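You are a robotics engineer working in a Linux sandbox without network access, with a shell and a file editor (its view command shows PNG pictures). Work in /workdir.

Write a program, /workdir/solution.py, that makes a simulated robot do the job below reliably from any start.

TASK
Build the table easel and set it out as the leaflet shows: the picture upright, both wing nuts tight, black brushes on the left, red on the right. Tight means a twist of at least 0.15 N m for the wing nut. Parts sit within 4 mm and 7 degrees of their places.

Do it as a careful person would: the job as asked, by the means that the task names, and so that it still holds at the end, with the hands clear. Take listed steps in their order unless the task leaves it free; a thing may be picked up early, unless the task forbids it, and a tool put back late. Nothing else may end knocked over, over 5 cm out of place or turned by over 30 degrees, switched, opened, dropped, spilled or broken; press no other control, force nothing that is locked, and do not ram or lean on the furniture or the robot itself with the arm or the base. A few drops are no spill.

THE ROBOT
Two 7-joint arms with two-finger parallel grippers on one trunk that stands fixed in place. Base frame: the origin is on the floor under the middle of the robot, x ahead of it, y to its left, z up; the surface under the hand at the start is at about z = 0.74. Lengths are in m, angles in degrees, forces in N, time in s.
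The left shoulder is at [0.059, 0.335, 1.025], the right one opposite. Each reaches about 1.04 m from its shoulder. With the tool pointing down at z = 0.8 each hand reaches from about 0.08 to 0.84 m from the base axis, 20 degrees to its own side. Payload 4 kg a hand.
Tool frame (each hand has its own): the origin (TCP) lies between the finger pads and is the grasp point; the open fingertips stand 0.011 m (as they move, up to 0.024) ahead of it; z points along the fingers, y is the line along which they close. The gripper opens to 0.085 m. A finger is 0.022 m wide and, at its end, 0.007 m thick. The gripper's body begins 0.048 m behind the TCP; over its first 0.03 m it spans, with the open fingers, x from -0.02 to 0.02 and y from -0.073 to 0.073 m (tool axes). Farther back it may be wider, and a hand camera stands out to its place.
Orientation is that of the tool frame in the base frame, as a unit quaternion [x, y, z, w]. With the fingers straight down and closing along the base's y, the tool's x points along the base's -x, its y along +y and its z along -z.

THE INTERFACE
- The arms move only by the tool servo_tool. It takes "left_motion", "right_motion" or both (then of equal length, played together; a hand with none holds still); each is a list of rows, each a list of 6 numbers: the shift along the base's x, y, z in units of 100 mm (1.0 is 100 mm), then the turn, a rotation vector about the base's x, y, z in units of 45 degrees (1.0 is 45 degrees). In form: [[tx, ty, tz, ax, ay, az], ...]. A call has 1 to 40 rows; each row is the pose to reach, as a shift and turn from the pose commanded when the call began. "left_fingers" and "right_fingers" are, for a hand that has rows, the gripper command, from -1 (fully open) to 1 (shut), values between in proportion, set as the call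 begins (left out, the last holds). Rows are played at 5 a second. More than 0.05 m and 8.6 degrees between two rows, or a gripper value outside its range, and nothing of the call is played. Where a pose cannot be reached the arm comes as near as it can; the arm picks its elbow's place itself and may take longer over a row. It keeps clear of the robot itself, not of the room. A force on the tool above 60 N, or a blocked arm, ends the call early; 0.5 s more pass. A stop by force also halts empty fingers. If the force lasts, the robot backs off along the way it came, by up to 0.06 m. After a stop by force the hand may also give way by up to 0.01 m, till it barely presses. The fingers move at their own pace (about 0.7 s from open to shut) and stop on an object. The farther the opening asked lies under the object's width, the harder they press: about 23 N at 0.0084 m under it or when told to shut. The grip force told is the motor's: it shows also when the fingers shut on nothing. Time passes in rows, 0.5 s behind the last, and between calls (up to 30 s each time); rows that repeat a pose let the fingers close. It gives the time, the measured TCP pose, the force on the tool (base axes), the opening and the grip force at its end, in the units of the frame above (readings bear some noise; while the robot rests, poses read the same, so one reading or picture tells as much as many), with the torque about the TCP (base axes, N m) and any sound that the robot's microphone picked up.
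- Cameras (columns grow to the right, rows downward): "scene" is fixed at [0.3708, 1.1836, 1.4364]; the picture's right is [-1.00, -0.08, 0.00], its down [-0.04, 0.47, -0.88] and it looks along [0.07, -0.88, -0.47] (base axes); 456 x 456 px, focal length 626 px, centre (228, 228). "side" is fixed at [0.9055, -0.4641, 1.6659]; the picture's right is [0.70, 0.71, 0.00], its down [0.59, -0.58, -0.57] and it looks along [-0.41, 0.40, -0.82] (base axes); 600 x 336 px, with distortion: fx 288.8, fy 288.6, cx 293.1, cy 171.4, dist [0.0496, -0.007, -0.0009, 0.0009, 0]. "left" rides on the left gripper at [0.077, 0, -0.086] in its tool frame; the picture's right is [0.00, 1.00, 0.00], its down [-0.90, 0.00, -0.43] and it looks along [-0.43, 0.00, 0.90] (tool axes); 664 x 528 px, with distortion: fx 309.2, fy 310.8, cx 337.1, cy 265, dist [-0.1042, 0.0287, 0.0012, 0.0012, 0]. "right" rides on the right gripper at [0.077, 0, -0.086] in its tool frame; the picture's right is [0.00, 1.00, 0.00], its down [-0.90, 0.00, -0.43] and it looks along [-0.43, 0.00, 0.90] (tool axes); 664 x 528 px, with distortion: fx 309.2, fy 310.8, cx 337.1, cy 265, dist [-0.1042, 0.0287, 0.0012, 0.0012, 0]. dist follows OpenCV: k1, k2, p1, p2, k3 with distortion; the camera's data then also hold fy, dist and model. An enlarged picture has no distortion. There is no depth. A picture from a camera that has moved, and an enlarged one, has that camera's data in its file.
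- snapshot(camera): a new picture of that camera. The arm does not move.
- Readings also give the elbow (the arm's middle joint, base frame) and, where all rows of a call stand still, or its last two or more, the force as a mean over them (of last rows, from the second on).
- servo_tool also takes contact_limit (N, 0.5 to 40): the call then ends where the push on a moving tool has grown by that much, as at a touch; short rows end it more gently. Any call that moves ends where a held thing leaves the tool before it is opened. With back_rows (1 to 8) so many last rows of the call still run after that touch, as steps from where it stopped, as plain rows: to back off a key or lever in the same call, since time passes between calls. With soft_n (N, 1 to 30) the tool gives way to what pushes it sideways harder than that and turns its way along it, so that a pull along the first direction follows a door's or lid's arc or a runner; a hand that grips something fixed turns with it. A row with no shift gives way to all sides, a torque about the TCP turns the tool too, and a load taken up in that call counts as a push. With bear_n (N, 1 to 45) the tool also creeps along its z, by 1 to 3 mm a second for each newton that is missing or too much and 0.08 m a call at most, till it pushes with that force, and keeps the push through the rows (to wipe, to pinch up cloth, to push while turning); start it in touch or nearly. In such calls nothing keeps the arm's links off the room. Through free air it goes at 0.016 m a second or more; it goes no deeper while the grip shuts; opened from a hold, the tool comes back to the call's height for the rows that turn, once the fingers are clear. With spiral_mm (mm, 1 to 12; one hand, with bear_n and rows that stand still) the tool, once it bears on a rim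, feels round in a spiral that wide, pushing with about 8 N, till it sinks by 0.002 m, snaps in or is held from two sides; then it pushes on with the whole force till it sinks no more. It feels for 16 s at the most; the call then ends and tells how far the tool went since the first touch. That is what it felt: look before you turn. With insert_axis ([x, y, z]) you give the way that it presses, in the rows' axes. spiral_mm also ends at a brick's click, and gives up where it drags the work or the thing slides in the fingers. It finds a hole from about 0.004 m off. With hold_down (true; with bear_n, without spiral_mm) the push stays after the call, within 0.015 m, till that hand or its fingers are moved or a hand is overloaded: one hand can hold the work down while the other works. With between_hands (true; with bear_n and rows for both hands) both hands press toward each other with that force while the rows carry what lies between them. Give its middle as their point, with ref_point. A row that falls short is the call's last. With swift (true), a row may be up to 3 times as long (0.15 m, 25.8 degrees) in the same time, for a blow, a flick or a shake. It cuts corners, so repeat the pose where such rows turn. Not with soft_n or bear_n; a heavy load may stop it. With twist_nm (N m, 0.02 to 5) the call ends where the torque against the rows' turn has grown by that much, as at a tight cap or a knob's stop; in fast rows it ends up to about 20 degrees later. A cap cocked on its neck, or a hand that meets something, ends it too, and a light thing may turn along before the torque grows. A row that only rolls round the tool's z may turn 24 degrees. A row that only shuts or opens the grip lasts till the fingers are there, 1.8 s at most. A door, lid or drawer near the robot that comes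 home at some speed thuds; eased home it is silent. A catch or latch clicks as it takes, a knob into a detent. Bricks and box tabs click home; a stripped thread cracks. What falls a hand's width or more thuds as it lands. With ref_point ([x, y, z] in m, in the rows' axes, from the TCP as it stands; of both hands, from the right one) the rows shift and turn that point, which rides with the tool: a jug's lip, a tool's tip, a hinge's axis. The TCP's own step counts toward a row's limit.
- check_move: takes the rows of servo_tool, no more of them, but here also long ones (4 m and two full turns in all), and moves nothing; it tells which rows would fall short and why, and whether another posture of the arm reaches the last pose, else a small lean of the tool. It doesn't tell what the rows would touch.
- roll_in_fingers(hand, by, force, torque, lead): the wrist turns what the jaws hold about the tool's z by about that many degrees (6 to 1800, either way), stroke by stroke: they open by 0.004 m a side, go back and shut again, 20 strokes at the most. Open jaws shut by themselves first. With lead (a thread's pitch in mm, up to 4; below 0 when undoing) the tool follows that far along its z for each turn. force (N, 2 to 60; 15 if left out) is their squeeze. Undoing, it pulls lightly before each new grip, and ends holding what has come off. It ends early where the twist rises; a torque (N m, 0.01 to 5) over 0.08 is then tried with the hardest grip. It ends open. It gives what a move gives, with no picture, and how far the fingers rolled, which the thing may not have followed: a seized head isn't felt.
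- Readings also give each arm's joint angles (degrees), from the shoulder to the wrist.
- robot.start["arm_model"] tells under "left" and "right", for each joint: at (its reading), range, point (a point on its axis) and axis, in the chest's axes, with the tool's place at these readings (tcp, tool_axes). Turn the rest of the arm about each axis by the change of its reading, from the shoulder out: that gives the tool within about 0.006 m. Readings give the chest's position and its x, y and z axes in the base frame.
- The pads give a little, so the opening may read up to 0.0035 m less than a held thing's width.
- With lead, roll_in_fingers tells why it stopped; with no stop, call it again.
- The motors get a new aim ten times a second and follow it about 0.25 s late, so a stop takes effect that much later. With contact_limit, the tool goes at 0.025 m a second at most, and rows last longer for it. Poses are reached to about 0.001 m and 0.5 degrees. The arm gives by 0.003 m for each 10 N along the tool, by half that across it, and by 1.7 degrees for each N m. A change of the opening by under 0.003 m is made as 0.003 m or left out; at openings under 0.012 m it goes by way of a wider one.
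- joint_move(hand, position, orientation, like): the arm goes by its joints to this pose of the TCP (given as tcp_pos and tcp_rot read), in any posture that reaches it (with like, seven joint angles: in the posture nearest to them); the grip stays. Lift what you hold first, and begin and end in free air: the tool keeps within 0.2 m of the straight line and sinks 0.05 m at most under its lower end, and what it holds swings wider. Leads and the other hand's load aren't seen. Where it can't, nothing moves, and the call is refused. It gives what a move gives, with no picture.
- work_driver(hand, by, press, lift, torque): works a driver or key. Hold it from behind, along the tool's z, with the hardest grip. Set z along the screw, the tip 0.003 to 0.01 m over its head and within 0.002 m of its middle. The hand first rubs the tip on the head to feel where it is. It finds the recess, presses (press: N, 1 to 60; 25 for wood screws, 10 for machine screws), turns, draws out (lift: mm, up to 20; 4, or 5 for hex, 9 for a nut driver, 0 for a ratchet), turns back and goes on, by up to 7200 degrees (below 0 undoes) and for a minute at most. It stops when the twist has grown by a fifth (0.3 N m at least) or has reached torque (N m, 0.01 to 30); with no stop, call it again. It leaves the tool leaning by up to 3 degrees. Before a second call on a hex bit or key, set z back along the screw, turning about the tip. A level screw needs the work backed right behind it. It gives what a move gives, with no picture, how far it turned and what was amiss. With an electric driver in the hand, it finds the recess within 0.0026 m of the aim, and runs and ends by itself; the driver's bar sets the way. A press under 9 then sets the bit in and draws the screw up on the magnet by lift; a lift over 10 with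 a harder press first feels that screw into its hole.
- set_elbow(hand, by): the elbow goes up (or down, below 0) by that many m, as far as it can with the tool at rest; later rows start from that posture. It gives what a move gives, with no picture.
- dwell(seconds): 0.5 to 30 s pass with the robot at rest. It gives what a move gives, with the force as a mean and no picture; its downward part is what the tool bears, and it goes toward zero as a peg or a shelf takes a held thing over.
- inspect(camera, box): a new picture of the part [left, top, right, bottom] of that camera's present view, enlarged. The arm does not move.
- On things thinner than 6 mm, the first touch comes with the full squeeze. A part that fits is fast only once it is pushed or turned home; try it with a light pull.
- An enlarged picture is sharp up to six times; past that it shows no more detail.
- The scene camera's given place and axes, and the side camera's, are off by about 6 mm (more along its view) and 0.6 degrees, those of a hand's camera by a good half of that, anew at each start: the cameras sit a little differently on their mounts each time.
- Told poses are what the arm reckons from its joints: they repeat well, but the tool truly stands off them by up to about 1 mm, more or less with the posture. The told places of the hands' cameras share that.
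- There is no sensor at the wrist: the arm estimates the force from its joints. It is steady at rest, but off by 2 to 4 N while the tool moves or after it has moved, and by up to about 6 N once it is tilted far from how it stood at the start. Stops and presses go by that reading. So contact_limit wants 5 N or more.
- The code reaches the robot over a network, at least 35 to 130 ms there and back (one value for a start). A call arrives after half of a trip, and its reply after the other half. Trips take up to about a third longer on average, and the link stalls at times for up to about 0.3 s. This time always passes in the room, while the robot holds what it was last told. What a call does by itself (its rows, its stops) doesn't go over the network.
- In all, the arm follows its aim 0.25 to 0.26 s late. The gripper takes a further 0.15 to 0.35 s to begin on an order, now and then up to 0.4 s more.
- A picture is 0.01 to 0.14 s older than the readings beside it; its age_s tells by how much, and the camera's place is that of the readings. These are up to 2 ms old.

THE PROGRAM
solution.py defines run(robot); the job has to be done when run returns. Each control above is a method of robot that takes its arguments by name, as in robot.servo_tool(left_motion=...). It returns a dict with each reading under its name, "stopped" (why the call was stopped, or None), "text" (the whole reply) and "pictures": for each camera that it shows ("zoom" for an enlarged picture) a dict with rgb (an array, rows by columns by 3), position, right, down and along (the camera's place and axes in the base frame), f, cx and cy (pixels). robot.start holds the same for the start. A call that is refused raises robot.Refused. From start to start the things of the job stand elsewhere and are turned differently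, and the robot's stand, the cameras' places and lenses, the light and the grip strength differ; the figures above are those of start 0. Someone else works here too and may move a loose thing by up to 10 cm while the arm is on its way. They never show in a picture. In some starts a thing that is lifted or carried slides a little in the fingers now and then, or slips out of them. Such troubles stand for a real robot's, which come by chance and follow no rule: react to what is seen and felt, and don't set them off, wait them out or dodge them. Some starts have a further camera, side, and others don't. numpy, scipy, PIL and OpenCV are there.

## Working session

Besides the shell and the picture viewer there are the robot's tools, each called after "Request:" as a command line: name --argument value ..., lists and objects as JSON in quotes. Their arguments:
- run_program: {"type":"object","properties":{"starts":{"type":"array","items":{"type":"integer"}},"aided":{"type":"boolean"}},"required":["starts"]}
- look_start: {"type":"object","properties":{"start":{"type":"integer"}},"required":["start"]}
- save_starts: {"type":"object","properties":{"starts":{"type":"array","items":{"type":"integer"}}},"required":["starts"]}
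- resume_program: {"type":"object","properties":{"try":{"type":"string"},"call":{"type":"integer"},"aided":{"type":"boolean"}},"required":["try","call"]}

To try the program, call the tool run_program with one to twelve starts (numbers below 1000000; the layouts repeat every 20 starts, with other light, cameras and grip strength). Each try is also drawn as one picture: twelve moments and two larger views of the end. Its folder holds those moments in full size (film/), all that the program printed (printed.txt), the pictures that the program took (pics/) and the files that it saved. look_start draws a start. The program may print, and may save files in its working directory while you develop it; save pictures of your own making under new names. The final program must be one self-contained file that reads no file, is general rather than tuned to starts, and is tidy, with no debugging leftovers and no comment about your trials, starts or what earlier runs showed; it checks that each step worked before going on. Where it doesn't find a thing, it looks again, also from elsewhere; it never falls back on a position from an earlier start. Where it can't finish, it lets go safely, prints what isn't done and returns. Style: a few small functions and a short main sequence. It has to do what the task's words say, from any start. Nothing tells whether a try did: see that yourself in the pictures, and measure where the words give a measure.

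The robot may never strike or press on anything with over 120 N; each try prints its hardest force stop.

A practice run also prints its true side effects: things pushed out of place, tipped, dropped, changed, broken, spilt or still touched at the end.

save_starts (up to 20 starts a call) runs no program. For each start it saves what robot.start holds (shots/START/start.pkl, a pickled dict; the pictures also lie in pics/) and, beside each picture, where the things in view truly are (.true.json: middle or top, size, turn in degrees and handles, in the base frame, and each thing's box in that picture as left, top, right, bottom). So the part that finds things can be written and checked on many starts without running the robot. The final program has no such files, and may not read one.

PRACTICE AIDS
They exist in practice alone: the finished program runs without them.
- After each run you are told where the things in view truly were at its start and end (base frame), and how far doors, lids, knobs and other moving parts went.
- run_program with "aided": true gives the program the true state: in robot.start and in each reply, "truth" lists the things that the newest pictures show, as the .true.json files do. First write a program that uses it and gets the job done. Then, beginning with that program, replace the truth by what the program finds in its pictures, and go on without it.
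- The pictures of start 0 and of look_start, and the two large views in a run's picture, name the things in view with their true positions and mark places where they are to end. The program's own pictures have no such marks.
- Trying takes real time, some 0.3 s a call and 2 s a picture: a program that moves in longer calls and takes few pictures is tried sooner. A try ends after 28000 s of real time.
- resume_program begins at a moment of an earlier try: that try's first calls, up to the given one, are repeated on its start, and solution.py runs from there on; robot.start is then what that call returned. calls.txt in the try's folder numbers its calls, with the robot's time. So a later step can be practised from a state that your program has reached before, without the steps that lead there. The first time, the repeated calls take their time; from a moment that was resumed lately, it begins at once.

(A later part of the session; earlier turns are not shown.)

View /tmp/a.png

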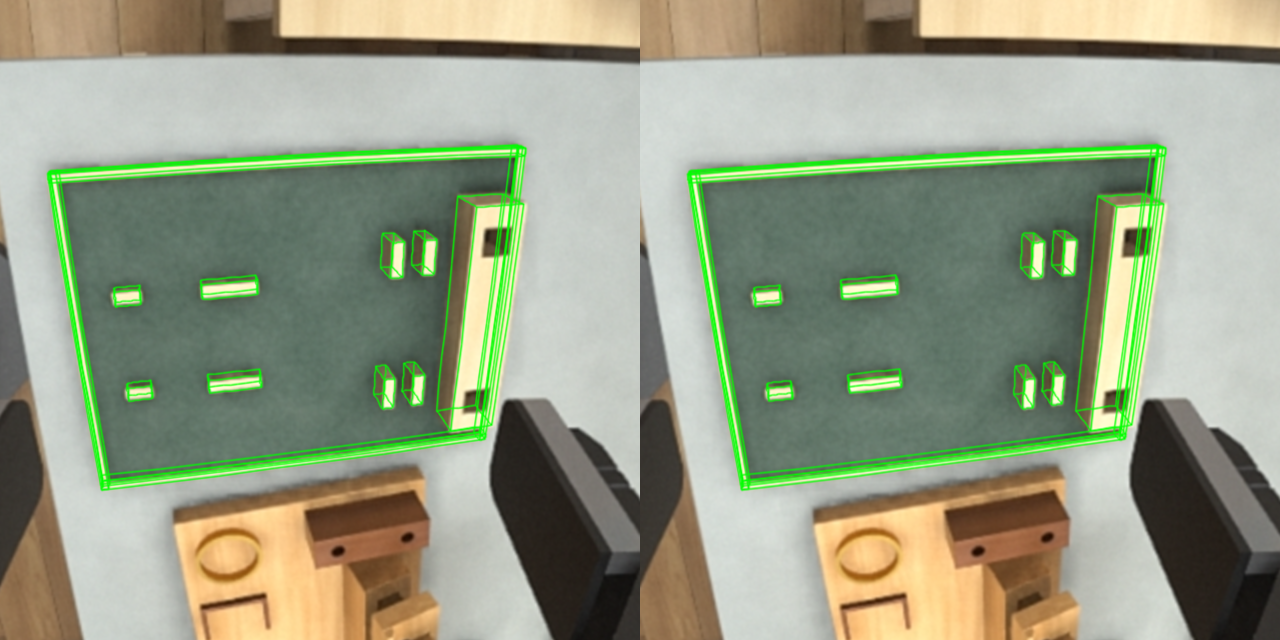

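```bash
cd /workdir; ls dev; wc -l dev/[a-z]_*.py; cat dev/a_geometry.py dev/b_view.py
```

```text
a_geometry.py
b_view.py
build.sh
c_kin.py
crop.py
d_parts.py
devtail.py
dim_base.py
dim_left.py
dim_right.py
droptest.py
e_hand.py
f_survey.py
fake.py
g_grips.py
grip.pkl
h_seeing.py
i_handling.py
j_nuts.py
k_job.py
kin.py
lib0.py
log.sh
m1.py
main.py
main_full.py
mont.py
mounts0.pkl
offsim.py
plantest.py
seg.sh
show.py
sub.py
sum.sh
tools.py
x1.py
x2.py
x3.py
   245 dev/a_geometry.py
   212 dev/b_view.py
   112 dev/c_kin.py
   196 dev/d_parts.py
   396 dev/e_hand.py
   269 dev/f_survey.py
   341 dev/g_grips.py
   173 dev/h_seeing.py
   305 dev/i_handling.py
   145 dev/j_nuts.py
   195 dev/k_job.py
  2589 total
import contextlib
import copy
import functools
import itertools
import types

import cv2
import numpy as np
from scipy.spatial.transform import Rotation

# ----------------------------------------------------------------------------------------------
# Poses: 4 x 4 matrices. Lengths in m, angles in degrees.
# ----------------------------------------------------------------------------------------------
MM = 0.001
X, Y, Z = np.eye(3)
inv = np.linalg.inv
NO_BOXES = np.zeros((0, 4, 4))      # a box is the matrix that maps the cube from -1 to 1 onto it


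def shift(x=0.0, y=0.0, z=0.0):
    pose = np.eye(4)
    pose[:3, 3] = x, y, z
    return pose


def turn(vector):
    pose = np.eye(4)
    pose[:3, :3] = cv2.Rodrigues(np.radians(np.asarray(vector, float)))[0]
    return pose


def rx(angle):
    return turn(X * angle)


def ry(angle):
    return turn(Y * angle)


def rz(angle):
    return turn(Z * angle)


def nudge(six):
    """A small pose from three shifts in mm and three turns in degrees."""
    pose = turn(six[3:])
    pose[:3, 3] = np.asarray(six[:3]) * MM
    return pose


def place_of(pose):
    return pose[:3, 3].copy()


def turn_of(pose):
    return Rotation.from_matrix(pose[:3, :3]).as_rotvec(degrees=True)


def yaw_of(pose):
    return np.degrees(np.arctan2(pose[1, 0] - pose[0, 1], pose[0, 0] + pose[1, 1]))


def apart(a, b):
    """Distance and angle between two poses."""
    return np.linalg.norm(a[:3, 3] - b[:3, 3]), np.linalg.norm(turn_of(inv(a) @ b))


def moved(pose, by):
    """The pose shifted along the base frame's axes."""
    return shift(*by) @ pose


def line(a, b, step, angle=8.0):
    """Poses on the straight way from a to b, b included, no farther apart than a step and an angle."""
    distance, twist = apart(a, b)
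    count = int(max(1, np.ceil(distance / step - 1e-6), np.ceil(twist / angle - 1e-6)))
    way, axis = place_of(b) - place_of(a), turn_of(inv(a) @ b)
    return [moved(a, way * part) @ turn(axis * part) for part in np.arange(1, count + 1) / count]


def path_through(poses, step, angle=8.0):
    return [poses[0]] + [pose for a, b in zip(poses, poses[1:]) for pose in line(a, b, step, angle)]


def length_of(poses):
    return sum(np.linalg.norm(place_of(a) - place_of(b)) for a, b in zip(poses, poses[1:]))


def pointing(yaw, tilt):
    """The tool pointing down, its camera toward the robot, then leant to the camera's side and turned."""
    return rz(yaw) @ ry(180 - tilt)


def carry(pose, points):
    return np.asarray(points) @ pose[:3, :3].T + pose[:3, 3]


def around(pose, radius):
    return carry(pose, radius * np.r_[np.eye(3), -np.eye(3)])


def unit(vectors):
    vectors = np.asarray(vectors, float)
    return vectors / np.maximum(np.linalg.norm(vectors, axis=-1, keepdims=True), 1e-12)


def wrap(angle):
    return (angle + 180.0) % 360.0 - 180.0


class Shape:
    """A part as the cameras and the planner know it, given in mm: sharp edges, rods and solid boxes."""

    def __init__(self, pitch=4.0):
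        self.pitch = pitch
        self.edges = np.zeros((0, 4, 3))    # point, tangent, and the normals of the two faces that meet there
        self.soft = np.zeros(0, bool)       # rounded edges, which show only as an outline
        self.rods = []
        self.boxes = NO_BOXES

    def edge(self, a, b, face, other=None, frame=np.eye(4), count=None):
        a, b = np.array(a, float), np.array(b, float)
        count = count or int(np.clip(np.linalg.norm(b - a) / self.pitch, 3, 24))
        points = (a + np.outer((np.arange(count) + 1) / (count + 1), b - a)) * MM
        return self._add(points, unit(b - a), face, face if other is None else other, frame)

    def outline(self, corners, face=Z, frame=np.eye(4), count=None):
        for a, b in zip(corners, list(corners[1:]) + [corners[0]]):
            self.edge(a, b, face, frame=frame, count=count)
        return self

    def square(self, x, y, z, side, frame=np.eye(4)):
        h = side / 2
        corners = [(x - h, y - h, z), (x + h, y - h, z), (x + h, y + h, z), (x - h, y + h, z)]
        return self.outline(corners, frame=frame, count=7)

    def ring(self, x, y, z, radius, face=Z, frame=np.eye(4), count=20, wall=False, soft=False):
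        angle = (np.arange(count) + 0.5) * 2 * np.pi / count
        out = np.c_[np.cos(angle), np.sin(angle), 0 * angle]
        face = out if face is None else face
        return self._add((out * radius + (x, y, z)) * MM, np.cross(Z, out), face, out if wall or soft else face, frame, soft)

    def rod(self, a, b, radius, end_radius=None, count=10):
        steps = (np.arange(count) + 0.5) / count
        a, b = np.array(a, float), np.array(b, float)
        radii = radius + steps * ((end_radius or radius) - radius)
        self.rods.append(((a + np.outer(steps, b - a)) * MM, unit(b - a), radii * MM))
        return self

    def solid(self, low, high, frame=np.eye(4)):
        low, high = np.array(low, float) * MM, np.array(high, float) * MM
        self.boxes = np.concatenate([self.boxes, [frame @ shift(*(low + high) / 2) @ np.diag([*(high - low) / 2, 1])]])
        return self

    def block(self, low, high, frame=np.eye(4), foot=False):
        """A solid box with its edges; those of its underside only with foot."""
        ends = np.array([low, high], float)
        for along in range(3):
            i, j = (along + 1) % 3, (along + 2) % 3
            for side_i, side_j in ((0, 0), (0, 1), (1, 0), (1, 1)):
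                a = ends[0].copy()
                a[i], a[j] = ends[side_i, i], ends[side_j, j]
                b = a.copy()
                b[along] = ends[1, along]
                if foot or b[2] > ends[0, 2]:
                    faces = np.eye(3)[i] * (2 * side_i - 1), np.eye(3)[j] * (2 * side_j - 1)
                    self.edge(a, b, *faces, frame=frame)
        return self.solid(low, high, frame)

    def include(self, other, frame):
        """Takes in another shape that stands at that pose."""
        self._add(*other.edges.transpose(1, 0, 2), frame, other.soft)
        self.rods += [(carry(frame, middles), frame[:3, :3] @ axis, radii) for middles, axis, radii in other.rods]
        self.boxes = np.concatenate([self.boxes, frame @ other.boxes])
        return self

    def within(self, radius):
        """Leaves out the edges and rods that are farther than that from the origin."""
        near = np.linalg.norm(self.edges[:, 0], axis=1) < radius
        self.edges, self.soft = self.edges[near], self.soft[near]
        self.rods = [rod for rod in self.rods if np.linalg.norm(rod[0], axis=1).min() < radius]
        return self

    def _add(self, points, tangent, face, other, frame, soft=False):
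        rows = np.stack([np.broadcast_to(v, points.shape) for v in (points, tangent, face, other)], 1)
        rows = rows @ frame[:3, :3].T
        rows[:, 0] += frame[:3, 3]
        self.edges = np.concatenate([self.edges, rows])
        self.soft = np.concatenate([self.soft, np.broadcast_to(soft, len(rows))])
        return self

    def contour(self, eye):
        """Points and tangents of the edges and rod outlines, and which of them face an eye at that place."""
        points, tangents = [self.edges[:, 0]], [self.edges[:, 1]]
        sight = unit(eye - points[0])
        faces = np.einsum('ij,ikj->ik', sight, self.edges[:, 2:]) > 0.08
        facing = [faces.any(axis=1) & ~(self.soft & faces.all(axis=1))]
        for middles, axis, radii in self.rods:
            sight = eye - middles
            sight -= np.outer(sight @ axis, axis)
            sine = np.minimum(radii / np.maximum(np.linalg.norm(sight, axis=1), 1e-9), 1)[:, None]
            for side in (-1, 1):
                out = unit(sight) * sine + side * np.cross(axis, unit(sight)) * np.sqrt(1 - sine ** 2)
                points.append(middles + out * radii[:, None])
                tangents.append(np.broadcast_to(axis, middles.shape))
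                facing.append(sine[:, 0] < 0.5)
        return np.concatenate(points), np.concatenate(tangents), np.concatenate(facing)


def corners_of(boxes):
    cube = np.array([(x, y, z, 1) for x in (-1, 1) for y in (-1, 1) for z in (-1, 1)])
    return np.einsum('mij,nj->mni', boxes[:, :3], cube).reshape(-1, 3)


def hidden(eye, points, boxes):
    """Which of the points lie behind one of the boxes, seen from the eye."""
    local = inv(boxes)
    start = (local[:, :3, :3] @ eye + local[:, :3, 3])[:, :, None]
    way = local[:, :3, :3] @ (points - eye).T
    way[np.abs(way) < 1e-9] = 1e-9
    half = 1 - 0.3 * MM / np.linalg.norm(boxes[:, :3, :3], axis=1)[:, :, None]
    middle, width = -start / way, half / np.abs(way)
    enter, leave = (middle - width).max(axis=1), (middle + width).min(axis=1)
    return ((enter < leave) & (enter > 0) & (enter < 0.995)).any(axis=0)


def clearance(some, others, enough=0.03):
    """The least gap between two sets of boxes, below 0 where they overlap, and no more than enough."""
    reach = [np.abs(boxes[:, :3, :3]).sum(axis=2) for boxes in (some, others)]
    between = others[None, :, :3, 3] - some[:, None, :3, 3]
    i, j = np.nonzero((np.abs(between) < reach[0][:, None] + reach[1][None] + enough).all(axis=2))
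    a, b = some[i, :3, :3].transpose(0, 2, 1), others[j, :3, :3].transpose(0, 2, 1)
    axes = unit(np.concatenate([a, b, np.cross(a[:, :, None], b[:, None]).reshape(-1, 9, 3) + 1e-11], axis=1))
    widths = np.abs(axes @ np.concatenate([a, b], axis=1).transpose(0, 2, 1)).sum(axis=2)
    return (np.abs(np.einsum('nkj,nj->nk', axes, between[i, j])) - widths).max(axis=1).min(initial=enough)


def distance_to(boxes, points):
    """How far each point lies from the nearest of the boxes."""
    nearest = np.full(len(points), np.inf)
    for box in boxes:
        half = np.linalg.norm(box[:3, :3], axis=0)
        outside = np.maximum(np.abs((points - box[:3, 3]) @ (box[:3, :3] / half)) - half, 0)
        nearest = np.minimum(nearest, np.linalg.norm(outside, axis=1))
    return nearest
# ----------------------------------------------------------------------------------------------
# Pictures, and fitting shapes to the edges in them
# ----------------------------------------------------------------------------------------------
class View:
    """A picture with its lens. mount holds the correction of its camera's told pose."""

    def __init__(self, picture, mount, screens=NO_BOXES):
        self.rgb = np.asarray(picture['rgb'])
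        self.size = self.rgb.shape[1::-1]
        self.focal = np.array([picture['f'], picture.get('fy', picture['f'])])
        self.centre = np.array([picture['cx'], picture['cy']]) - 0.5
        self.dist = np.array(picture.get('dist', np.zeros(5)), float)
        self.told = shift(*picture['position'])
        axes = np.array([picture[key] for key in ('right', 'down', 'along')], float).T
        self.told[:3, :3] = Rotation.from_matrix(axes).as_matrix()
        self.mount = mount
        self.screens = screens
        self.tone = cv2.GaussianBlur(np.log(self.rgb.astype(np.float32) + 25), (0, 0), 0.8)

    @property
    def pose(self):
        return self.told @ nudge(self.mount)

    def grey(self):
        """The colour that most of the picture's plain, light surfaces have."""
        colours = self.rgb[::4, ::4].reshape(-1, 3) + 4.0
        plain = (colours.max(axis=1) < 1.3 * colours.min(axis=1)) & (colours.min(axis=1) > 60)
        return np.median(colours[plain] if plain.any() else colours, axis=0)

    def project(self, points):
        """Pixels of points of the base frame; far outside the picture for those behind the camera."""
        local = carry(inv(self.pose), points)
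        depth = np.maximum(local[..., 2], 1e-3)
        x, y = np.clip(local[..., 0] / depth, -2, 2), np.clip(local[..., 1] / depth, -2, 2)
        k1, k2, p1, p2, k3 = self.dist
        r2 = x * x + y * y
        gain = 1 + r2 * (k1 + r2 * (k2 + r2 * k3))
        bent = (x * gain + 2 * p1 * x * y + p2 * (r2 + 2 * x * x), y * gain + p1 * (r2 + 2 * y * y) + 2 * p2 * x * y)
        return np.stack(bent, -1) * self.focal + self.centre

    def rays(self, pixels):
        lens = np.array([[self.focal[0], 0, self.centre[0]], [0, self.focal[1], self.centre[1]], [0, 0, 1]])
        flat = cv2.undistortPoints(np.array(pixels, float).reshape(-1, 1, 2), lens, self.dist)[:, 0]
        return unit(np.c_[flat, np.ones(len(flat))] @ self.pose[:3, :3].T)

    def inside(self, pixels, border=3):
        return np.all((pixels >= border) & (pixels < np.array(self.size) - 1 - border), axis=-1)

    def sample(self, image, pixels):
        """The image's values at an array of pixels of two or three dimensions."""
        grid = np.asarray(pixels, np.float32)
        grid = grid[None] if grid.ndim == 2 else grid
        values = cv2.remap(image, grid[..., 0], grid[..., 1], cv2.INTER_LINEAR, borderMode=cv2.BORDER_REPLICATE)
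        return values[0] if np.ndim(pixels) == 2 else values

    def contour(self, shape, pose, screens=NO_BOXES):
        """The shape's edge points that this view shows: points and tangents in the shape's frame."""
        eye = place_of(self.pose)
        points, tangents, facing = shape.contour(carry(inv(pose), eye))
        world = carry(pose, points)
        index = np.flatnonzero(facing & self.inside(self.project(world)))
        index = index[~hidden(eye, world[index], np.concatenate([pose @ shape.boxes, self.screens, screens]))]
        return points[index], tangents[index]

    def trace(self, pose, points, tangents):
        """Pixels of edge points, the edges' normals in the picture, and the pixels that a mm makes there."""
        pixels = self.project(carry(pose, points))
        along = unit(self.project(carry(pose, points + 0.2 * MM * tangents)) - pixels)
        scale = self.focal[0] * MM / np.linalg.norm(carry(pose, points) - place_of(self.pose), axis=-1)
        return pixels, along[..., ::-1] * (1, -1), scale

    def find_edges(self, pixels, normals, reach):
        """Looks along each normal for the edge that is strongest and near: its offset in pixels and its strength."""
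        span = int(np.ceil(np.max(reach, initial=2))) + 2
        steps = np.arange(-span, span + 0.1, 0.5)
        line = pixels[:, None] + steps[None, :, None] * normals[:, None]
        along = (normals[:, ::-1] * (1, -1))[:, None]
        profile = sum(self.sample(self.tone, line + k * along) for k in (-1.5, 0, 1.5)) / 3
        slope = np.linalg.norm(profile[:, 4:] - profile[:, :-4], axis=2)
        steps = steps[3:-3]
        left, middle, right = slope[:, :-2], slope[:, 1:-1], slope[:, 2:]
        peak = (middle >= left) & (middle > right) & (np.abs(steps) <= reach[:, None])
        merit = peak * np.minimum(middle, 0.35) * np.exp(-0.5 * (steps / (0.7 * reach[:, None])) ** 2)
        best = np.arange(len(pixels)), merit.argmax(axis=1)
        bend = np.minimum(left[best] - 2 * middle[best] + right[best], -1e-6)
        offset = steps[best[1]] + np.clip(0.25 * (left[best] - right[best]) / bend, -0.5, 0.5)
        return offset, middle[best] * peak[best]

    def contrast(self, shape, pose, changes, blur, screens=NO_BOXES):
        """How well the picture's edges, give or take blur mm, suit the shape at each pose @ change."""
        points, tangents = self.contour(shape, pose, screens)
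        if len(points) < 8:
            return np.zeros(len(changes))
        pick = np.unique(np.linspace(0, len(points) - 1, 160).astype(int))
        ends = np.stack([points[pick], points[pick] + MM * tangents[pick]])
        gap = max(1.0, blur * np.median(self.trace(pose, points, tangents)[2]))
        scores = []
        for some in np.array_split(pose @ changes, len(changes) // 2000 + 1):
            pixels, ahead = self.project(np.einsum('mij,enj->emni', some[:, :3, :3], ends) + some[:, None, :3, 3])
            across = unit(ahead - pixels)[..., ::-1] * (gap, -gap)
            step = np.linalg.norm(self.sample(self.tone, pixels + across) - self.sample(self.tone, pixels - across), axis=2)
            scores.append((np.minimum(step, 0.45) * self.inside(pixels)).mean(axis=1))
        return np.concatenate(scores) / 0.45


def grid(*ranges):
    """Small poses: every mix of the six ranges (half width, step), as for nudge; None leaves one out."""
    axes = [np.arange(-r[0], r[0] + 1e-6, r[1]) if r else [0.0] for r in ranges + (None,) * (6 - len(ranges))]
    mixes = np.stack(np.meshgrid(*axes), -1).reshape(-1, 6)
    poses = np.tile(np.eye(4), (len(mixes), 1, 1))
    poses[:, :3, :3] = Rotation.from_rotvec(mixes[:, 3:], degrees=True).as_matrix()
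    poses[:, :3, 3] = mixes[:, :3] * MM
    return poses


def candidates(views, shape, pose, changes, blur, screens=NO_BOXES, count=3):
    """The few distinct poses among pose @ changes that suit the views best, each with a score from 0 to 1."""
    scores = np.mean([view.contrast(shape, pose, changes, blur, screens) for view in views], axis=0)
    corners = np.einsum('mij,nj->mni', changes[:, :3], np.c_[corners_of(shape.boxes[:2]), np.ones(8 * len(shape.boxes[:2]))])
    found = []
    while len(found) < count and scores.max() >= 0:
        best = scores.argmax()
        found.append((pose @ changes[best], scores[best]))
        scores[np.linalg.norm(corners - corners[best], axis=2).max(axis=1) < 2.5 * blur * MM] = -1
    return found


def search(views, shape, pose, changes, blur, screens=NO_BOXES):
    return candidates(views, shape, pose, changes, blur, screens, 1)[0]


def edge_errors(view, shape, pose, reach, screens):
    """How far the picture's edges lie off the shape's, in mm, and how that changes with its pose, the camera's and its size."""
    points, tangents = view.contour(shape, pose, screens)
    if len(points) < 2:
        return np.zeros(0), np.zeros((0, 13)), np.zeros(0), np.zeros(0, bool)
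    pixels, normals, scale = view.trace(pose, points, tangents)
    offset, strength = view.find_edges(pixels, normals, np.maximum(reach * scale, 2))
    steps = [nudge(step) for step in 0.01 * np.eye(6)]
    poses = [pose @ step for step in steps] + [view.pose @ inv(step) @ inv(view.pose) @ pose for step in steps]
    middle, growth = points.mean(axis=0), 1 + 0.01 * MM / np.linalg.norm(points.std(axis=0))
    poses.append(pose @ shift(*middle) @ np.diag([growth, growth, growth, 1]) @ shift(*-middle))
    slopes = np.stack([((view.project(carry(other, points)) - pixels) * normals).sum(axis=1) for other in poses], 1)
    return offset / scale, 100 * slopes / scale[:, None], np.hypot(0.12, 0.3 / scale), strength > 0.05


def refine(views, shape, pose, spread, reaches=(3, 2, 1, 0.7), screens=NO_BOXES, fingers=None):
    """Fits the pose to the views' edges; spread is how far off it may be, in mm and degrees, as for nudge.

    Given the shape of the fingers in the views, it fits the mount that they share too. Gives the pose and
    the share of the shape's edges that the views bear out."""
    spread = np.maximum(np.r_[spread, np.repeat((3, 0.5), 3) * bool(fingers), 0.2], 1e-3)
    total, support = np.zeros(13), 0.0
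    for reach in reaches:
        found = [edge_errors(view, shape, pose @ nudge(total[:6]), reach, screens) for view in views]
        for view in views if fingers else ():
            found.append(edge_errors(view, fingers, view.told @ inv(CAMERA), reach, NO_BOXES))
            found[-1][1][:, [0, 1, 2, 3, 4, 5, 12]] = 0
        errors, slopes, noise, seen = map(np.concatenate, zip(*found))
        if len(errors) < 6:
            return pose, 0.0
        trust = seen / noise ** 2 * min(1, (60 if fingers else 12) * len(views) / len(errors))
        step = np.zeros(13)
        for width in [0.7] * 3 + [0.3] * 5:
            weights = trust / (1 + ((errors - slopes @ step) / np.maximum(width * reach, 1.5 * noise)) ** 2) ** 2
            step = np.linalg.solve(slopes.T @ (slopes * weights[:, None]) + np.diag(spread ** -2),
                                   slopes.T @ (weights * errors) - total / spread ** 2)
        total[:12] += step[:12]
        if fingers:
            views[0].mount += step[6:12]
        support = np.mean(seen & (np.abs(errors - slopes @ step) < 0.25 + 1.5 * noise))
    return pose @ nudge(total[:6]), support


def backing(views, shape, pose, rival, screens):
    """The share of the shape's edges that the views bear out, among those that a rival pose would have elsewhere."""
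    errors, slopes, noise, seen = map(np.concatenate, zip(*[edge_errors(view, shape, pose, 0.7, screens) for view in views]))
    change = inv(pose) @ rival
    telling = np.abs(slopes[:, :6] @ np.r_[place_of(change) / MM, turn_of(change)]) > 1
    return (seen & (np.abs(errors) < 0.25 + 1.5 * noise))[telling].sum() / max(telling.sum(), 10)


def relocate(views, shape, pose, spread, changes, screens=NO_BOXES):
    """Like refine, but it also tries whether the shape has made one of the changes."""
    best, support = refine(views, shape, pose, spread, screens=screens)
    for guess, _ in candidates(views, shape, pose, changes, 1.2, screens) if support < 0.97 else ():
        other, better = refine(views, shape, guess, spread, (2, 1, 0.7), screens)
        if better > support and backing(views, shape, other, best, screens) > backing(views, shape, best, other, screens) + 0.25:
            best, support = other, better
    return best, support


def stereo(first, second, third):
    """The points that two views from a small step apart show sharply and that a third bears out.

    Gives rows of place, and colour over the table's grey."""
    way = carry(inv(first.pose), place_of(second.pose))
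    down = unit(np.cross(Z, way))
    pixels = np.stack(np.meshgrid(np.arange(-380, 380), np.arange(-380, 380), [300]), -1)[:, :, 0]
    rays = pixels / 300 @ np.array([unit(way), down, np.cross(unit(way), down)]) @ first.pose[:3, :3].T
    spots = [view.project(place_of(view.pose) + rays) for view in (first, second)]
    tones = [view.sample(view.tone, spot) for view, spot in zip((first, second), spots)]
    matcher = cv2.StereoSGBM_create(0, 80, 5, 600, 2400, 1, 31, 15, 80, 1, cv2.STEREO_SGBM_MODE_HH)
    shifts = matcher.compute(*[np.clip((tone - 3.2) * 104, 0, 255).astype(np.uint8) for tone in tones]) / 16
    points = place_of(first.pose) + rays * 300 * np.linalg.norm(way) / np.maximum(shifts, 1)[..., None]
    grain, misfit = (cv2.blur(np.abs(tones[0] - other).max(axis=2), (5, 5))
                     for other in (np.roll(tones[0], 2, axis=1), third.sample(third.tone, third.project(points))))
    sure = (shifts > 8) & (cv2.morphologyEx(shifts, cv2.MORPH_GRADIENT, np.ones((5, 5))) < 1.2) & first.inside(spots[0], 6)
    sure &= (grain > 0.06) & (misfit < 0.7 * grain + 0.02)
    points, colours = points[sure], (first.sample(first.rgb, spots[0])[sure] + 4.0) / first.grey
    return np.c_[points, colours][second.inside(second.project(points), 6) & (distance_to(first.screens, points) > 0.04)]
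```

```bash
cd /workdir; cat dev/c_kin.py dev/d_parts.py
```

```text
# ----------------------------------------------------------------------------------------------
# The arm's joints
# ----------------------------------------------------------------------------------------------
WRIST = 0.3095      # how far the wrist lies behind the TCP
JOINT_STIFFNESS = np.array([900, 600, 600, 600, 500, 500, 500])     # N m a radian
BEARABLE = 12.0     # the most strain that a way is planned with
EASY_RANGE = np.array([(-125, -60, -135, 2, -175, -10, -175), (125, 126, 135, 145, 175, 117, 175)])


class Chain:
    """Kinematics of one arm, worked for many postures at once."""

    def __init__(self, start, side):
        model = start['arm_model'][side]
        chest = shift(*start['chest position'])
        chest[:3, :3] = np.array(start['chest axes']).T
        self.at = np.array(model['at'])
        self.low, self.high = np.array(model['range']).T
        self.low, self.high = np.maximum(self.low, EASY_RANGE[0]), np.minimum(self.high, EASY_RANGE[1])
        self.points = carry(chest, model['point'])
        self.axes = unit(np.array(model['axis']) @ chest[:3, :3].T)
        self.tool = chest @ shift(*model['tcp'])
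        self.tool[:3, :3] = Rotation.from_matrix(chest[:3, :3] @ np.array(model['tool_axes']).T).as_matrix()
        self.column = self.points[1] - np.outer((0, 0.08, 0.16), Z)
        self.avoid = self.column * (1, -1, 1)       # points along the other arm
        self.tops = np.zeros((0, 3))                # the tops of tall things
        spread = np.random.default_rng(0).uniform(-1, 1, (48, 7))
        self.seeds = (0, 30, 0, 80, 0, 60, 0) + spread * (70, 20, 90, 25, 130, 25, 170)

    def forward(self, postures):
        """The tool's poses, and the joints' places and axes."""
        angles = np.radians(np.atleast_2d(postures) - self.at)
        poses = np.tile(np.eye(4), (len(angles), 1, 1))
        places, axes = [], []
        for point, axis, angle in zip(self.points, self.axes, angles.T):
            places.append(poses[:, :3, :3] @ point + poses[:, :3, 3])
            axes.append(poses[:, :3, :3] @ axis)
            skew = np.cross(np.eye(3), axis)
            turned = np.eye(3) + np.sin(angle)[:, None, None] * skew + (1 - np.cos(angle))[:, None, None] * (skew @ skew)
            poses[:, :3, :3] = poses[:, :3, :3] @ turned
            poses[:, :3, 3] = places[-1] - poses[:, :3, :3] @ point
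        return poses @ self.tool, np.stack(places, 1), np.stack(axes, 1)

    def solve(self, goal, postures, rounds=14):
        """Each posture moved as little as need be to bring the tool to the goal, and whether that worked."""
        postures = np.array(postures, float)
        for _ in range(rounds):
            poses, places, axes = self.forward(postures)
            twist = Rotation.from_matrix(goal[:3, :3] @ poses[:, :3, :3].transpose(0, 2, 1)).as_rotvec()
            error = np.c_[goal[:3, 3] - poses[:, :3, 3], 0.3 * twist]
            if np.abs(error).max() < 0.1 * MM:
                break
            jacobian = np.concatenate([np.cross(axes, poses[:, None, :3, 3] - places), 0.3 * axes], 2)
            square = jacobian.transpose(0, 2, 1) @ jacobian + 1e-4 * np.eye(6)
            step = np.degrees(jacobian @ np.linalg.solve(square, error[..., None]))[..., 0]
            postures += step / np.maximum(1, np.abs(step).max(axis=1, keepdims=True) / 35)
        return postures, np.linalg.norm(error, axis=1) < 1 * MM

    def give(self, posture, force):
        """How far a force on the tool pushes it aside, as the joints yield."""
        pose, places, axes = (values[0] for values in self.forward(posture))
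        levers = np.cross(axes, place_of(pose) - places)
        return (levers @ force / JOINT_STIFFNESS) @ levers

    def limbs(self, postures):
        """Points along the arm from the shoulder to the gripper; the sixth is the elbow."""
        places = self.forward(postures)[1][:, [1, 3, 5, 6]]
        steps = [np.linspace(places[:, k], places[:, k + 1], count, endpoint=False) for k, count in enumerate((5, 4, 2))]
        return np.concatenate(steps + [places[None, :, 3]]).transpose(1, 0, 2)

    def strain(self, postures):
        """A cost for postures: joints near their ends, an elbow low or swung inward, the other arm or things near."""
        room = np.minimum(postures - self.low, self.high - postures)
        limbs = self.limbs(postures)
        inward = (self.points[0, 1] - limbs[:, 5, 1]) * np.sign(self.points[0, 1])
        gap, over = (np.linalg.norm(some[:, :, None] - others, axis=3).min(axis=(1, 2), initial=1)
                     for some, others in ((limbs, self.avoid), (limbs[:, 5:10], self.tops)))
        excess = np.c_[2 - room / 12, (6 - room) / 1.2, (1.3 - limbs[:, 5, 2]) / 0.14, (inward - 0.1) / 0.12,
                       (0.19 - gap) / 0.04, (0.135 - gap) / 0.003, (0.12 - over) / 0.014, (13 - np.abs(postures[:, 1])) / 6]
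        return (np.maximum(0, excess) ** 2).sum(axis=1)

    def track(self, postures, poses, limit=BEARABLE):
        """Where postures end up as the tool is servoed through the poses, and the most strain on the way."""
        postures = np.array(postures, float, ndmin=2)
        worst = np.zeros(len(postures))
        for pose in poses:
            going = np.isfinite(worst)
            if going.any():
                postures[going], reached = self.solve(pose, postures[going])
                strain = np.maximum(worst[going], self.strain(postures[going]))
                worst[going] = np.where(reached & (strain < limit), strain, np.inf)
        return postures, worst

    def may_reach(self, poses):
        """A quick test: is the wrist neither too near to the shoulder nor too far from it?"""
        distances = np.linalg.norm(np.array([carry(pose, -WRIST * Z) for pose in poses]) - self.points[1], axis=1)
        return 0.25 < distances.min() and distances.max() < 0.735

    def postures_for(self, poses, near):
        """Unlike postures at the first pose from which the tool can go through the others, each with its cost."""
        first = wrap(self.solve(poses[0], np.vstack([near, self.seeds]), rounds=22)[0])
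        costs = self.track(first, path_through(poses, 0.1, 20))[1] + np.abs(first - near) @ (3, 3, 2, 2, 1, 1, 1) / 500
        found = []
        while np.isfinite(costs.min()) and len(found) < 3:
            found.append((costs.min(), first[costs.argmin()]))
            costs[np.abs(first - found[-1][1]).max(axis=1) < 50] = np.inf
        return found

    def effort(self, poses, near):
        """The cost of going through the poses in the best posture."""
        found = self.may_reach(poses) and self.postures_for(poses, near)
        return found[0][0] if found else np.inf


# ----------------------------------------------------------------------------------------------
# The kit, in mm. Each part's frame has x away from the robot, y to the left and z up as it is laid out.
# ----------------------------------------------------------------------------------------------
TABLE = 0.74
SIDES = {'right': -1, 'left': 1}
SOCKETS = shift(0.0572, 0, 0.055) @ ry(11)      # the top of the leaning block, in the base's frame
FOOT = SOCKETS @ shift(z=-0.030)                # midway between the feet of the uprights
STUD = shift(z=0.226)                           # the tip of an upright's screw
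CAMERA = shift(0.077, 0, -0.086) @ turn([-19.93, -19.93, 88.4])
FULL_OPENING = 0.0853
TIPS = [0, 1, 5, 6]                             # which of the gripper's boxes are the fingers' ends


def at(x=0.0, y=0.0, z=0.0):
    """A shift given in mm."""
    return shift(x * MM, y * MM, z * MM)


def base_shape():
    shape = Shape(8).block((-100, -150, 0), (100, 150, 18.4)).block((-21, -85, -40), (21, 85, 0), SOCKETS)
    for side in (-1, 1):
        shape.square(0, 60 * side, 0, 18.6, SOCKETS)
        shape.block((0, 128.2 * side - 14, 18), (90, 128.2 * side + 14, 53.6))
        shape.ring(18, 128.2 * side, 53.6, 5.4, count=12).ring(72, 128.2 * side, 53.6, 5.4, count=12)
        shape.ring(-62.2, 112.2 * side, 27.8, 22.7).ring(-62.2, 112.2 * side, 27.8, 26)
        for yaw in range(0, 360, 45):
            shape.solid((23.5, -9, 18), (24.5, 9, 27.5), at(-62.2, 112.2 * side) @ rz(yaw))
        for low, high in (((24, 20), (28, 56)), ((-28, 20), (-24, 56)), ((-28, 56), (28, 60))):
            shape.block((*low, 18.4), (*high, 24), at(-64.2) @ rz(90 - 90 * side), foot=True)
    return shape


def tray_shape(front, holder_x, holder_size):
    shape = Shape(10).solid((front, -115, 0), (front + 300, 115, 6))
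    for inset in (0, 5):
        x0, x1, y = front + inset, front + 300 - inset, 115 - inset
        shape.outline([(x0, -y, 9.6), (x1, -y, 9.6), (x1, y, 9.6), (x0, y, 9.6)])
    for x in (front, front + 295):
        shape.solid((x, -115, 0), (x + 5, 115, 10))
    for y in (-115, 110):
        shape.solid((front, y, 0), (front + 300, y + 5, 10))
    width, length, height = holder_size
    return shape.block((holder_x - width / 2, -length / 2, 6), (holder_x + width / 2, length / 2, height))


def wood_tray_shape():
    shape = tray_shape(-165, 108, (32.8, 168, 32.5))
    for x in (40, 62):
        shape.solid((x, -62, 6), (x + 8, -38, 25.5)).solid((x, 38, 6), (x + 8, 62, 25.5))
    for y in (-35, 35):
        shape.solid((-81, y - 5, 6), (-45, y + 5, 14)).solid((-136, y - 5, 6), (-120, y + 5, 13))
    return shape


def small_tray_shape():
    shape = tray_shape(-156, 117, (30, 200, 37.5))
    for y in (25, 75):
        shape.solid((-60, y - 7, 6), (-36, y + 7, 23)).solid((-65, -y - 4, 6), (-57, -y + 4, 14))
    return shape


def stud_shape(count):
    """The screw on top of an upright, about its tip."""
    shape = Shape().ring(0, 0, 0, 2.05, count=count).ring(0, 0, -1, 2.95, count=count, soft=True)
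    return shape.rod((0, 0, -10), (0, 0, -1.5), 2.95, count=count // 2).solid((-1.4, -1.4, -21), (1.4, 1.4, 0))


def upright_shape():
    shape = Shape(8).block((-9, -9, 0), (9, 9, 201), foot=True).solid((-7, -7, 201), (7, 7, 205))
    shape.outline([(-7, -7, 205), (7, -7, 205), (7, 7, 205), (-7, 7, 205)])
    for side in (rz(0), rz(90), rz(180), rz(270)):
        shape.edge((9, -9, 0), (9, 9, 0), X, frame=side, count=8)
    for side in (rz(0), rz(180)):
        shape.ring(0, 0, 9, 3.1, frame=at(z=50) @ side @ ry(90), count=12)
    return shape.include(stud_shape(8), STUD)


def peg_shape():
    shape = Shape().rod((-13, 0, 0), (-1, 0, 0), 7).rod((5, 0, 0), (22, 0, 0), 3).solid((-16, -5, -5), (0, 5, 5))
    shape.ring(0, 0, -0.2, 7, frame=ry(90), soft=True).ring(0, 0, 15.45, 6.6, frame=ry(-90), soft=True)
    return shape.ring(0, 0, 25.2, 2.5, frame=ry(90), count=16, soft=True).solid((0, -2, -2), (25, 2, 2))


def slider_shape(length, thickness, lip):
    """The ledge or the clamp bar: a slat with two square holes and a lip along its front."""
    shape = Shape(6).block((-24, -length / 2, 0), (24, length / 2, thickness), foot=True)
    shape.block((-24, -length / 2, lip[0]), (-20, length / 2, lip[1]))
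    return shape.square(7, 60, thickness, 19.2).square(7, -60, thickness, 19.2)


def rail_shape():
    return Shape(6).block((-12, -80, 0), (12, 80, 10), foot=True).ring(0, 60, 10, 3.66).ring(0, -60, 10, 3.66)


def nut_shape():
    shape = Shape(2).rod((0, 0, 1), (0, 0, 8), 7.1, count=5).solid((-4.5, -4.5, 0), (4.5, 4.5, 9))
    shape.ring(0, 0, 0, 7.1, face=-Z, wall=True).ring(0, 0, 0, 3.2, face=-Z, count=12)
    shape.ring(0, 0, 9.1, 7.15, wall=True).ring(0, 0, 9.1, 3.25, count=12)
    wing = np.array([(7.7, 2), (13.2, 4.8), (16, 15), (15.1, 17), (12.8, 17.9), (10, 18), (8.2, 16.3), (5.6, 8.8)])
    for side in (rz(0), rz(180)):
        shape.solid((-1.7, 8.5, 6), (1.7, 13.5, 17), side)
        for a, b in zip(wing, wing[1:]):
            count, out = int(np.ceil(np.linalg.norm(b - a) / 1.6)), unit(np.cross((0, *(b - a)), X))
            shape.edge((1.7, *a), (1.7, *b), X, out, side, count).edge((-1.7, *a), (-1.7, *b), -X, out, side, count)
    return shape


def pot_shape():
    shape = Shape().ring(0, 0, 42, 22, count=36, wall=True).ring(0, 0, 42, 19, count=36).rod((0, 0, 4), (0, 0, 38), 22)
    shape.ring(0, 0, 0.3, 22, face=-Z, count=24, wall=True)
    for yaw in (0, 45, 90, 135):
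        shape.solid((-20, -8.4, 0), (20, 8.4, 41), rz(yaw))
    return shape


def brush_shape():
    shape = Shape().rod((0, 0, 5), (0, 0, 35), 4.0, 4.46, count=8).rod((0, 0, 35), (0, 0, 60), 4.46, 4.8, count=6)
    shape.rod((0, 0, 60), (0, 0, 85), 4.8, 5.3, count=6).rod((0, 0, 85), (0, 0, 110), 5.3, 4.9, count=6)
    shape.ring(0, 0, 110.5, 5, face=None, count=24).ring(0, 0, 138.5, 4.3, face=None, count=24)
    return shape.ring(0, 0, 0.3, 2.6, face=-Z, count=16, wall=True).solid((-3, -3, 3), (3, 3, 168)).solid((-1.5, -1.5, 0), (1.5, 1.5, 3))


SHAPES = {
    'base': base_shape(), 'wood tray': wood_tray_shape(), 'small tray': small_tray_shape(),
    'upright': upright_shape(), 'peg': peg_shape(), 'ledge': slider_shape(190, 16, (16, 23)),
    'picture': Shape(6).block((-6, -74, 0), (6, 74, 105), foot=True), 'clamp bar': slider_shape(170, 14.2, (-7, 0)),
    'head rail': rail_shape(), 'washer': Shape().ring(0, 0, 2, 9, count=32).ring(0, 0, 2, 3.4).solid((-6, -6, 0), (6, 6, 2)),
    'nut': nut_shape(), 'palette': Shape(5).block((-23, -55, 0), (23, 55, 16), foot=True), 'pot': pot_shape(),
    'brush': brush_shape(),
}

# Where the parts are packed, in their tray's frame.
PACKED = {
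    'wood tray': [('upright', at(108, -60, 6)), ('upright', at(108, 60, 6)), ('ledge', at(0, 0, 6)),
                  ('picture', at(55, 0, 6)), ('clamp bar', at(-65, 0, 14.4)), ('head rail', at(-128, 0, 13))],
    'small tray': [('peg', at(-62, 75, 21)), ('peg', at(-62, 25, 21)), ('washer', at(-61, -25, 15)),
                   ('washer', at(-61, -75, 15)), ('palette', at(0, 0, 6))]
                  + [('brush', at(117, y, 6)) for y in (75, 25, -25, -75)],
}

# The ways in which a loose part may lie, the handiest first: its middle over the origin and its length along y.
RESTS = {
    'upright': [at(0, 113, 9) @ rx(90) @ rz(roll) for roll in (-90, 0)],
    'peg': [at(0, -4.5, 7) @ rz(90), at(z=16) @ ry(-90)],
    'ledge': [at(), at(-11, 0, 24) @ ry(90), at(11, 0, 24) @ ry(-90), at(z=19.5) @ ry(171)],
    'picture': [at(), at(-52.5, 0, 6) @ ry(90), at(52.5, 0, 6) @ ry(-90)],
    'clamp bar': [at(z=3.7) @ ry(9), at(-4, 0, 24) @ ry(90), at(4, 0, 24) @ ry(-90), at(z=14.2) @ ry(180)],
    'head rail': [at(), at(-5, 0, 12) @ ry(90)],
    'washer': [at()],
    'nut': [at()] + [at(-9, 0, 7) @ ry(90) @ rz(roll) for roll in (-19, 19)] + [at(-7, 0, 11.4) @ ry(124)],
    'palette': [at(), at(-8, 0, 23) @ ry(90), at(z=16) @ ry(180)],
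    'pot': [at(), at(-21, 0, 22) @ ry(90)],
    'brush': [at(0, 84, 5) @ rx(90)],
}
ON_STUD = ('washer', 'nut')
LOOSE = ('pot', 'nut')                                  # the parts that come unpacked, two of each
CHANCE = {'nut': 0.12, 'peg': 0.12, 'washer': 0.12}     # the support that any jumble of edges may add to a small part
LEANS = {'upright': 20, 'peg': 30, 'ledge': 10, 'clamp bar': 10, 'head rail': 20, 'nut': 28, 'palette': 10, 'pot': 15, 'brush': 20}
FOOTPRINTS = {'upright': (18, 226), 'peg': (14, 40), 'ledge': (48, 190), 'picture': (105, 148), 'clamp bar': (48, 170),
              'head rail': (24, 160), 'washer': (18, 18), 'nut': (26, 26), 'palette': (46, 110), 'pot': (44, 44),
              'brush': (10, 168)}

# The logarithms of red over green and of green over blue.
CHROMAS = {'nut': (0.16, 0.5), 'pot': (-0.42, -0.22), 'clamp bar': (0.34, 0.22), 'peg': (0.34, 0.22),
           'upright': (0.28, 0.42), 'ledge': (0.28, 0.42), 'head rail': (0.28, 0.42)}


def finger_tip(opening):
    """How far the fingertips stand ahead of the TCP, in mm."""
    return np.sqrt(57 ** 2 - (opening / MM / 2 - 5) ** 2) - 32.7


@functools.lru_cache(maxsize=None)
def gripper_boxes(opening):
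    """The gripper, its camera and the wrist in the tool's frame."""
    half, tip, shape = opening / MM / 2, finger_tip(opening), Shape()
    lean = np.degrees(np.arcsin((half - 5) / 57))
    for side in (rz(0), rz(180)):
        shape.solid((-11, half, tip - 38), (11, half + 7.3, tip), side)
        shape.solid((-8, half + 7, tip - 38), (8, half + 13.5, tip - 5), side)
        shape.solid((-14, half + 3, tip - 58), (14, half + 31, tip - 39), side)
        shape.solid((-19.5, -6, -6), (19.5, 6, 62), side @ at(0, 12.7, -77) @ rx(-lean))
        shape.solid((-14, -7, -48), (14, 8, 0), side @ at(0, half + 26, tip - 49) @ rx(36 - 0.85 * lean))
    shape.solid((-20, -37, -92), (20, 37, -48)).solid((-55, -20, -128), (-20, 20, -78)).solid((63, -22, -122), (100, 22, -80))
    shape.solid((-38, -38, -150), (38, 38, -90)).solid((-45, -45, -345), (45, 45, -150))
    return shape.solid((45, -47, -185), (75, 47, -150)).boxes


def pad_shape(opening):
    half, tip = opening / MM / 2, finger_tip(opening)
    shape = Shape(4)
    for side in (rz(0), rz(180)):
        shape.block((-11.3, half, tip - 37), (11.3, half + 7.1, tip - 0.2), side, foot=True)
    return shape
```

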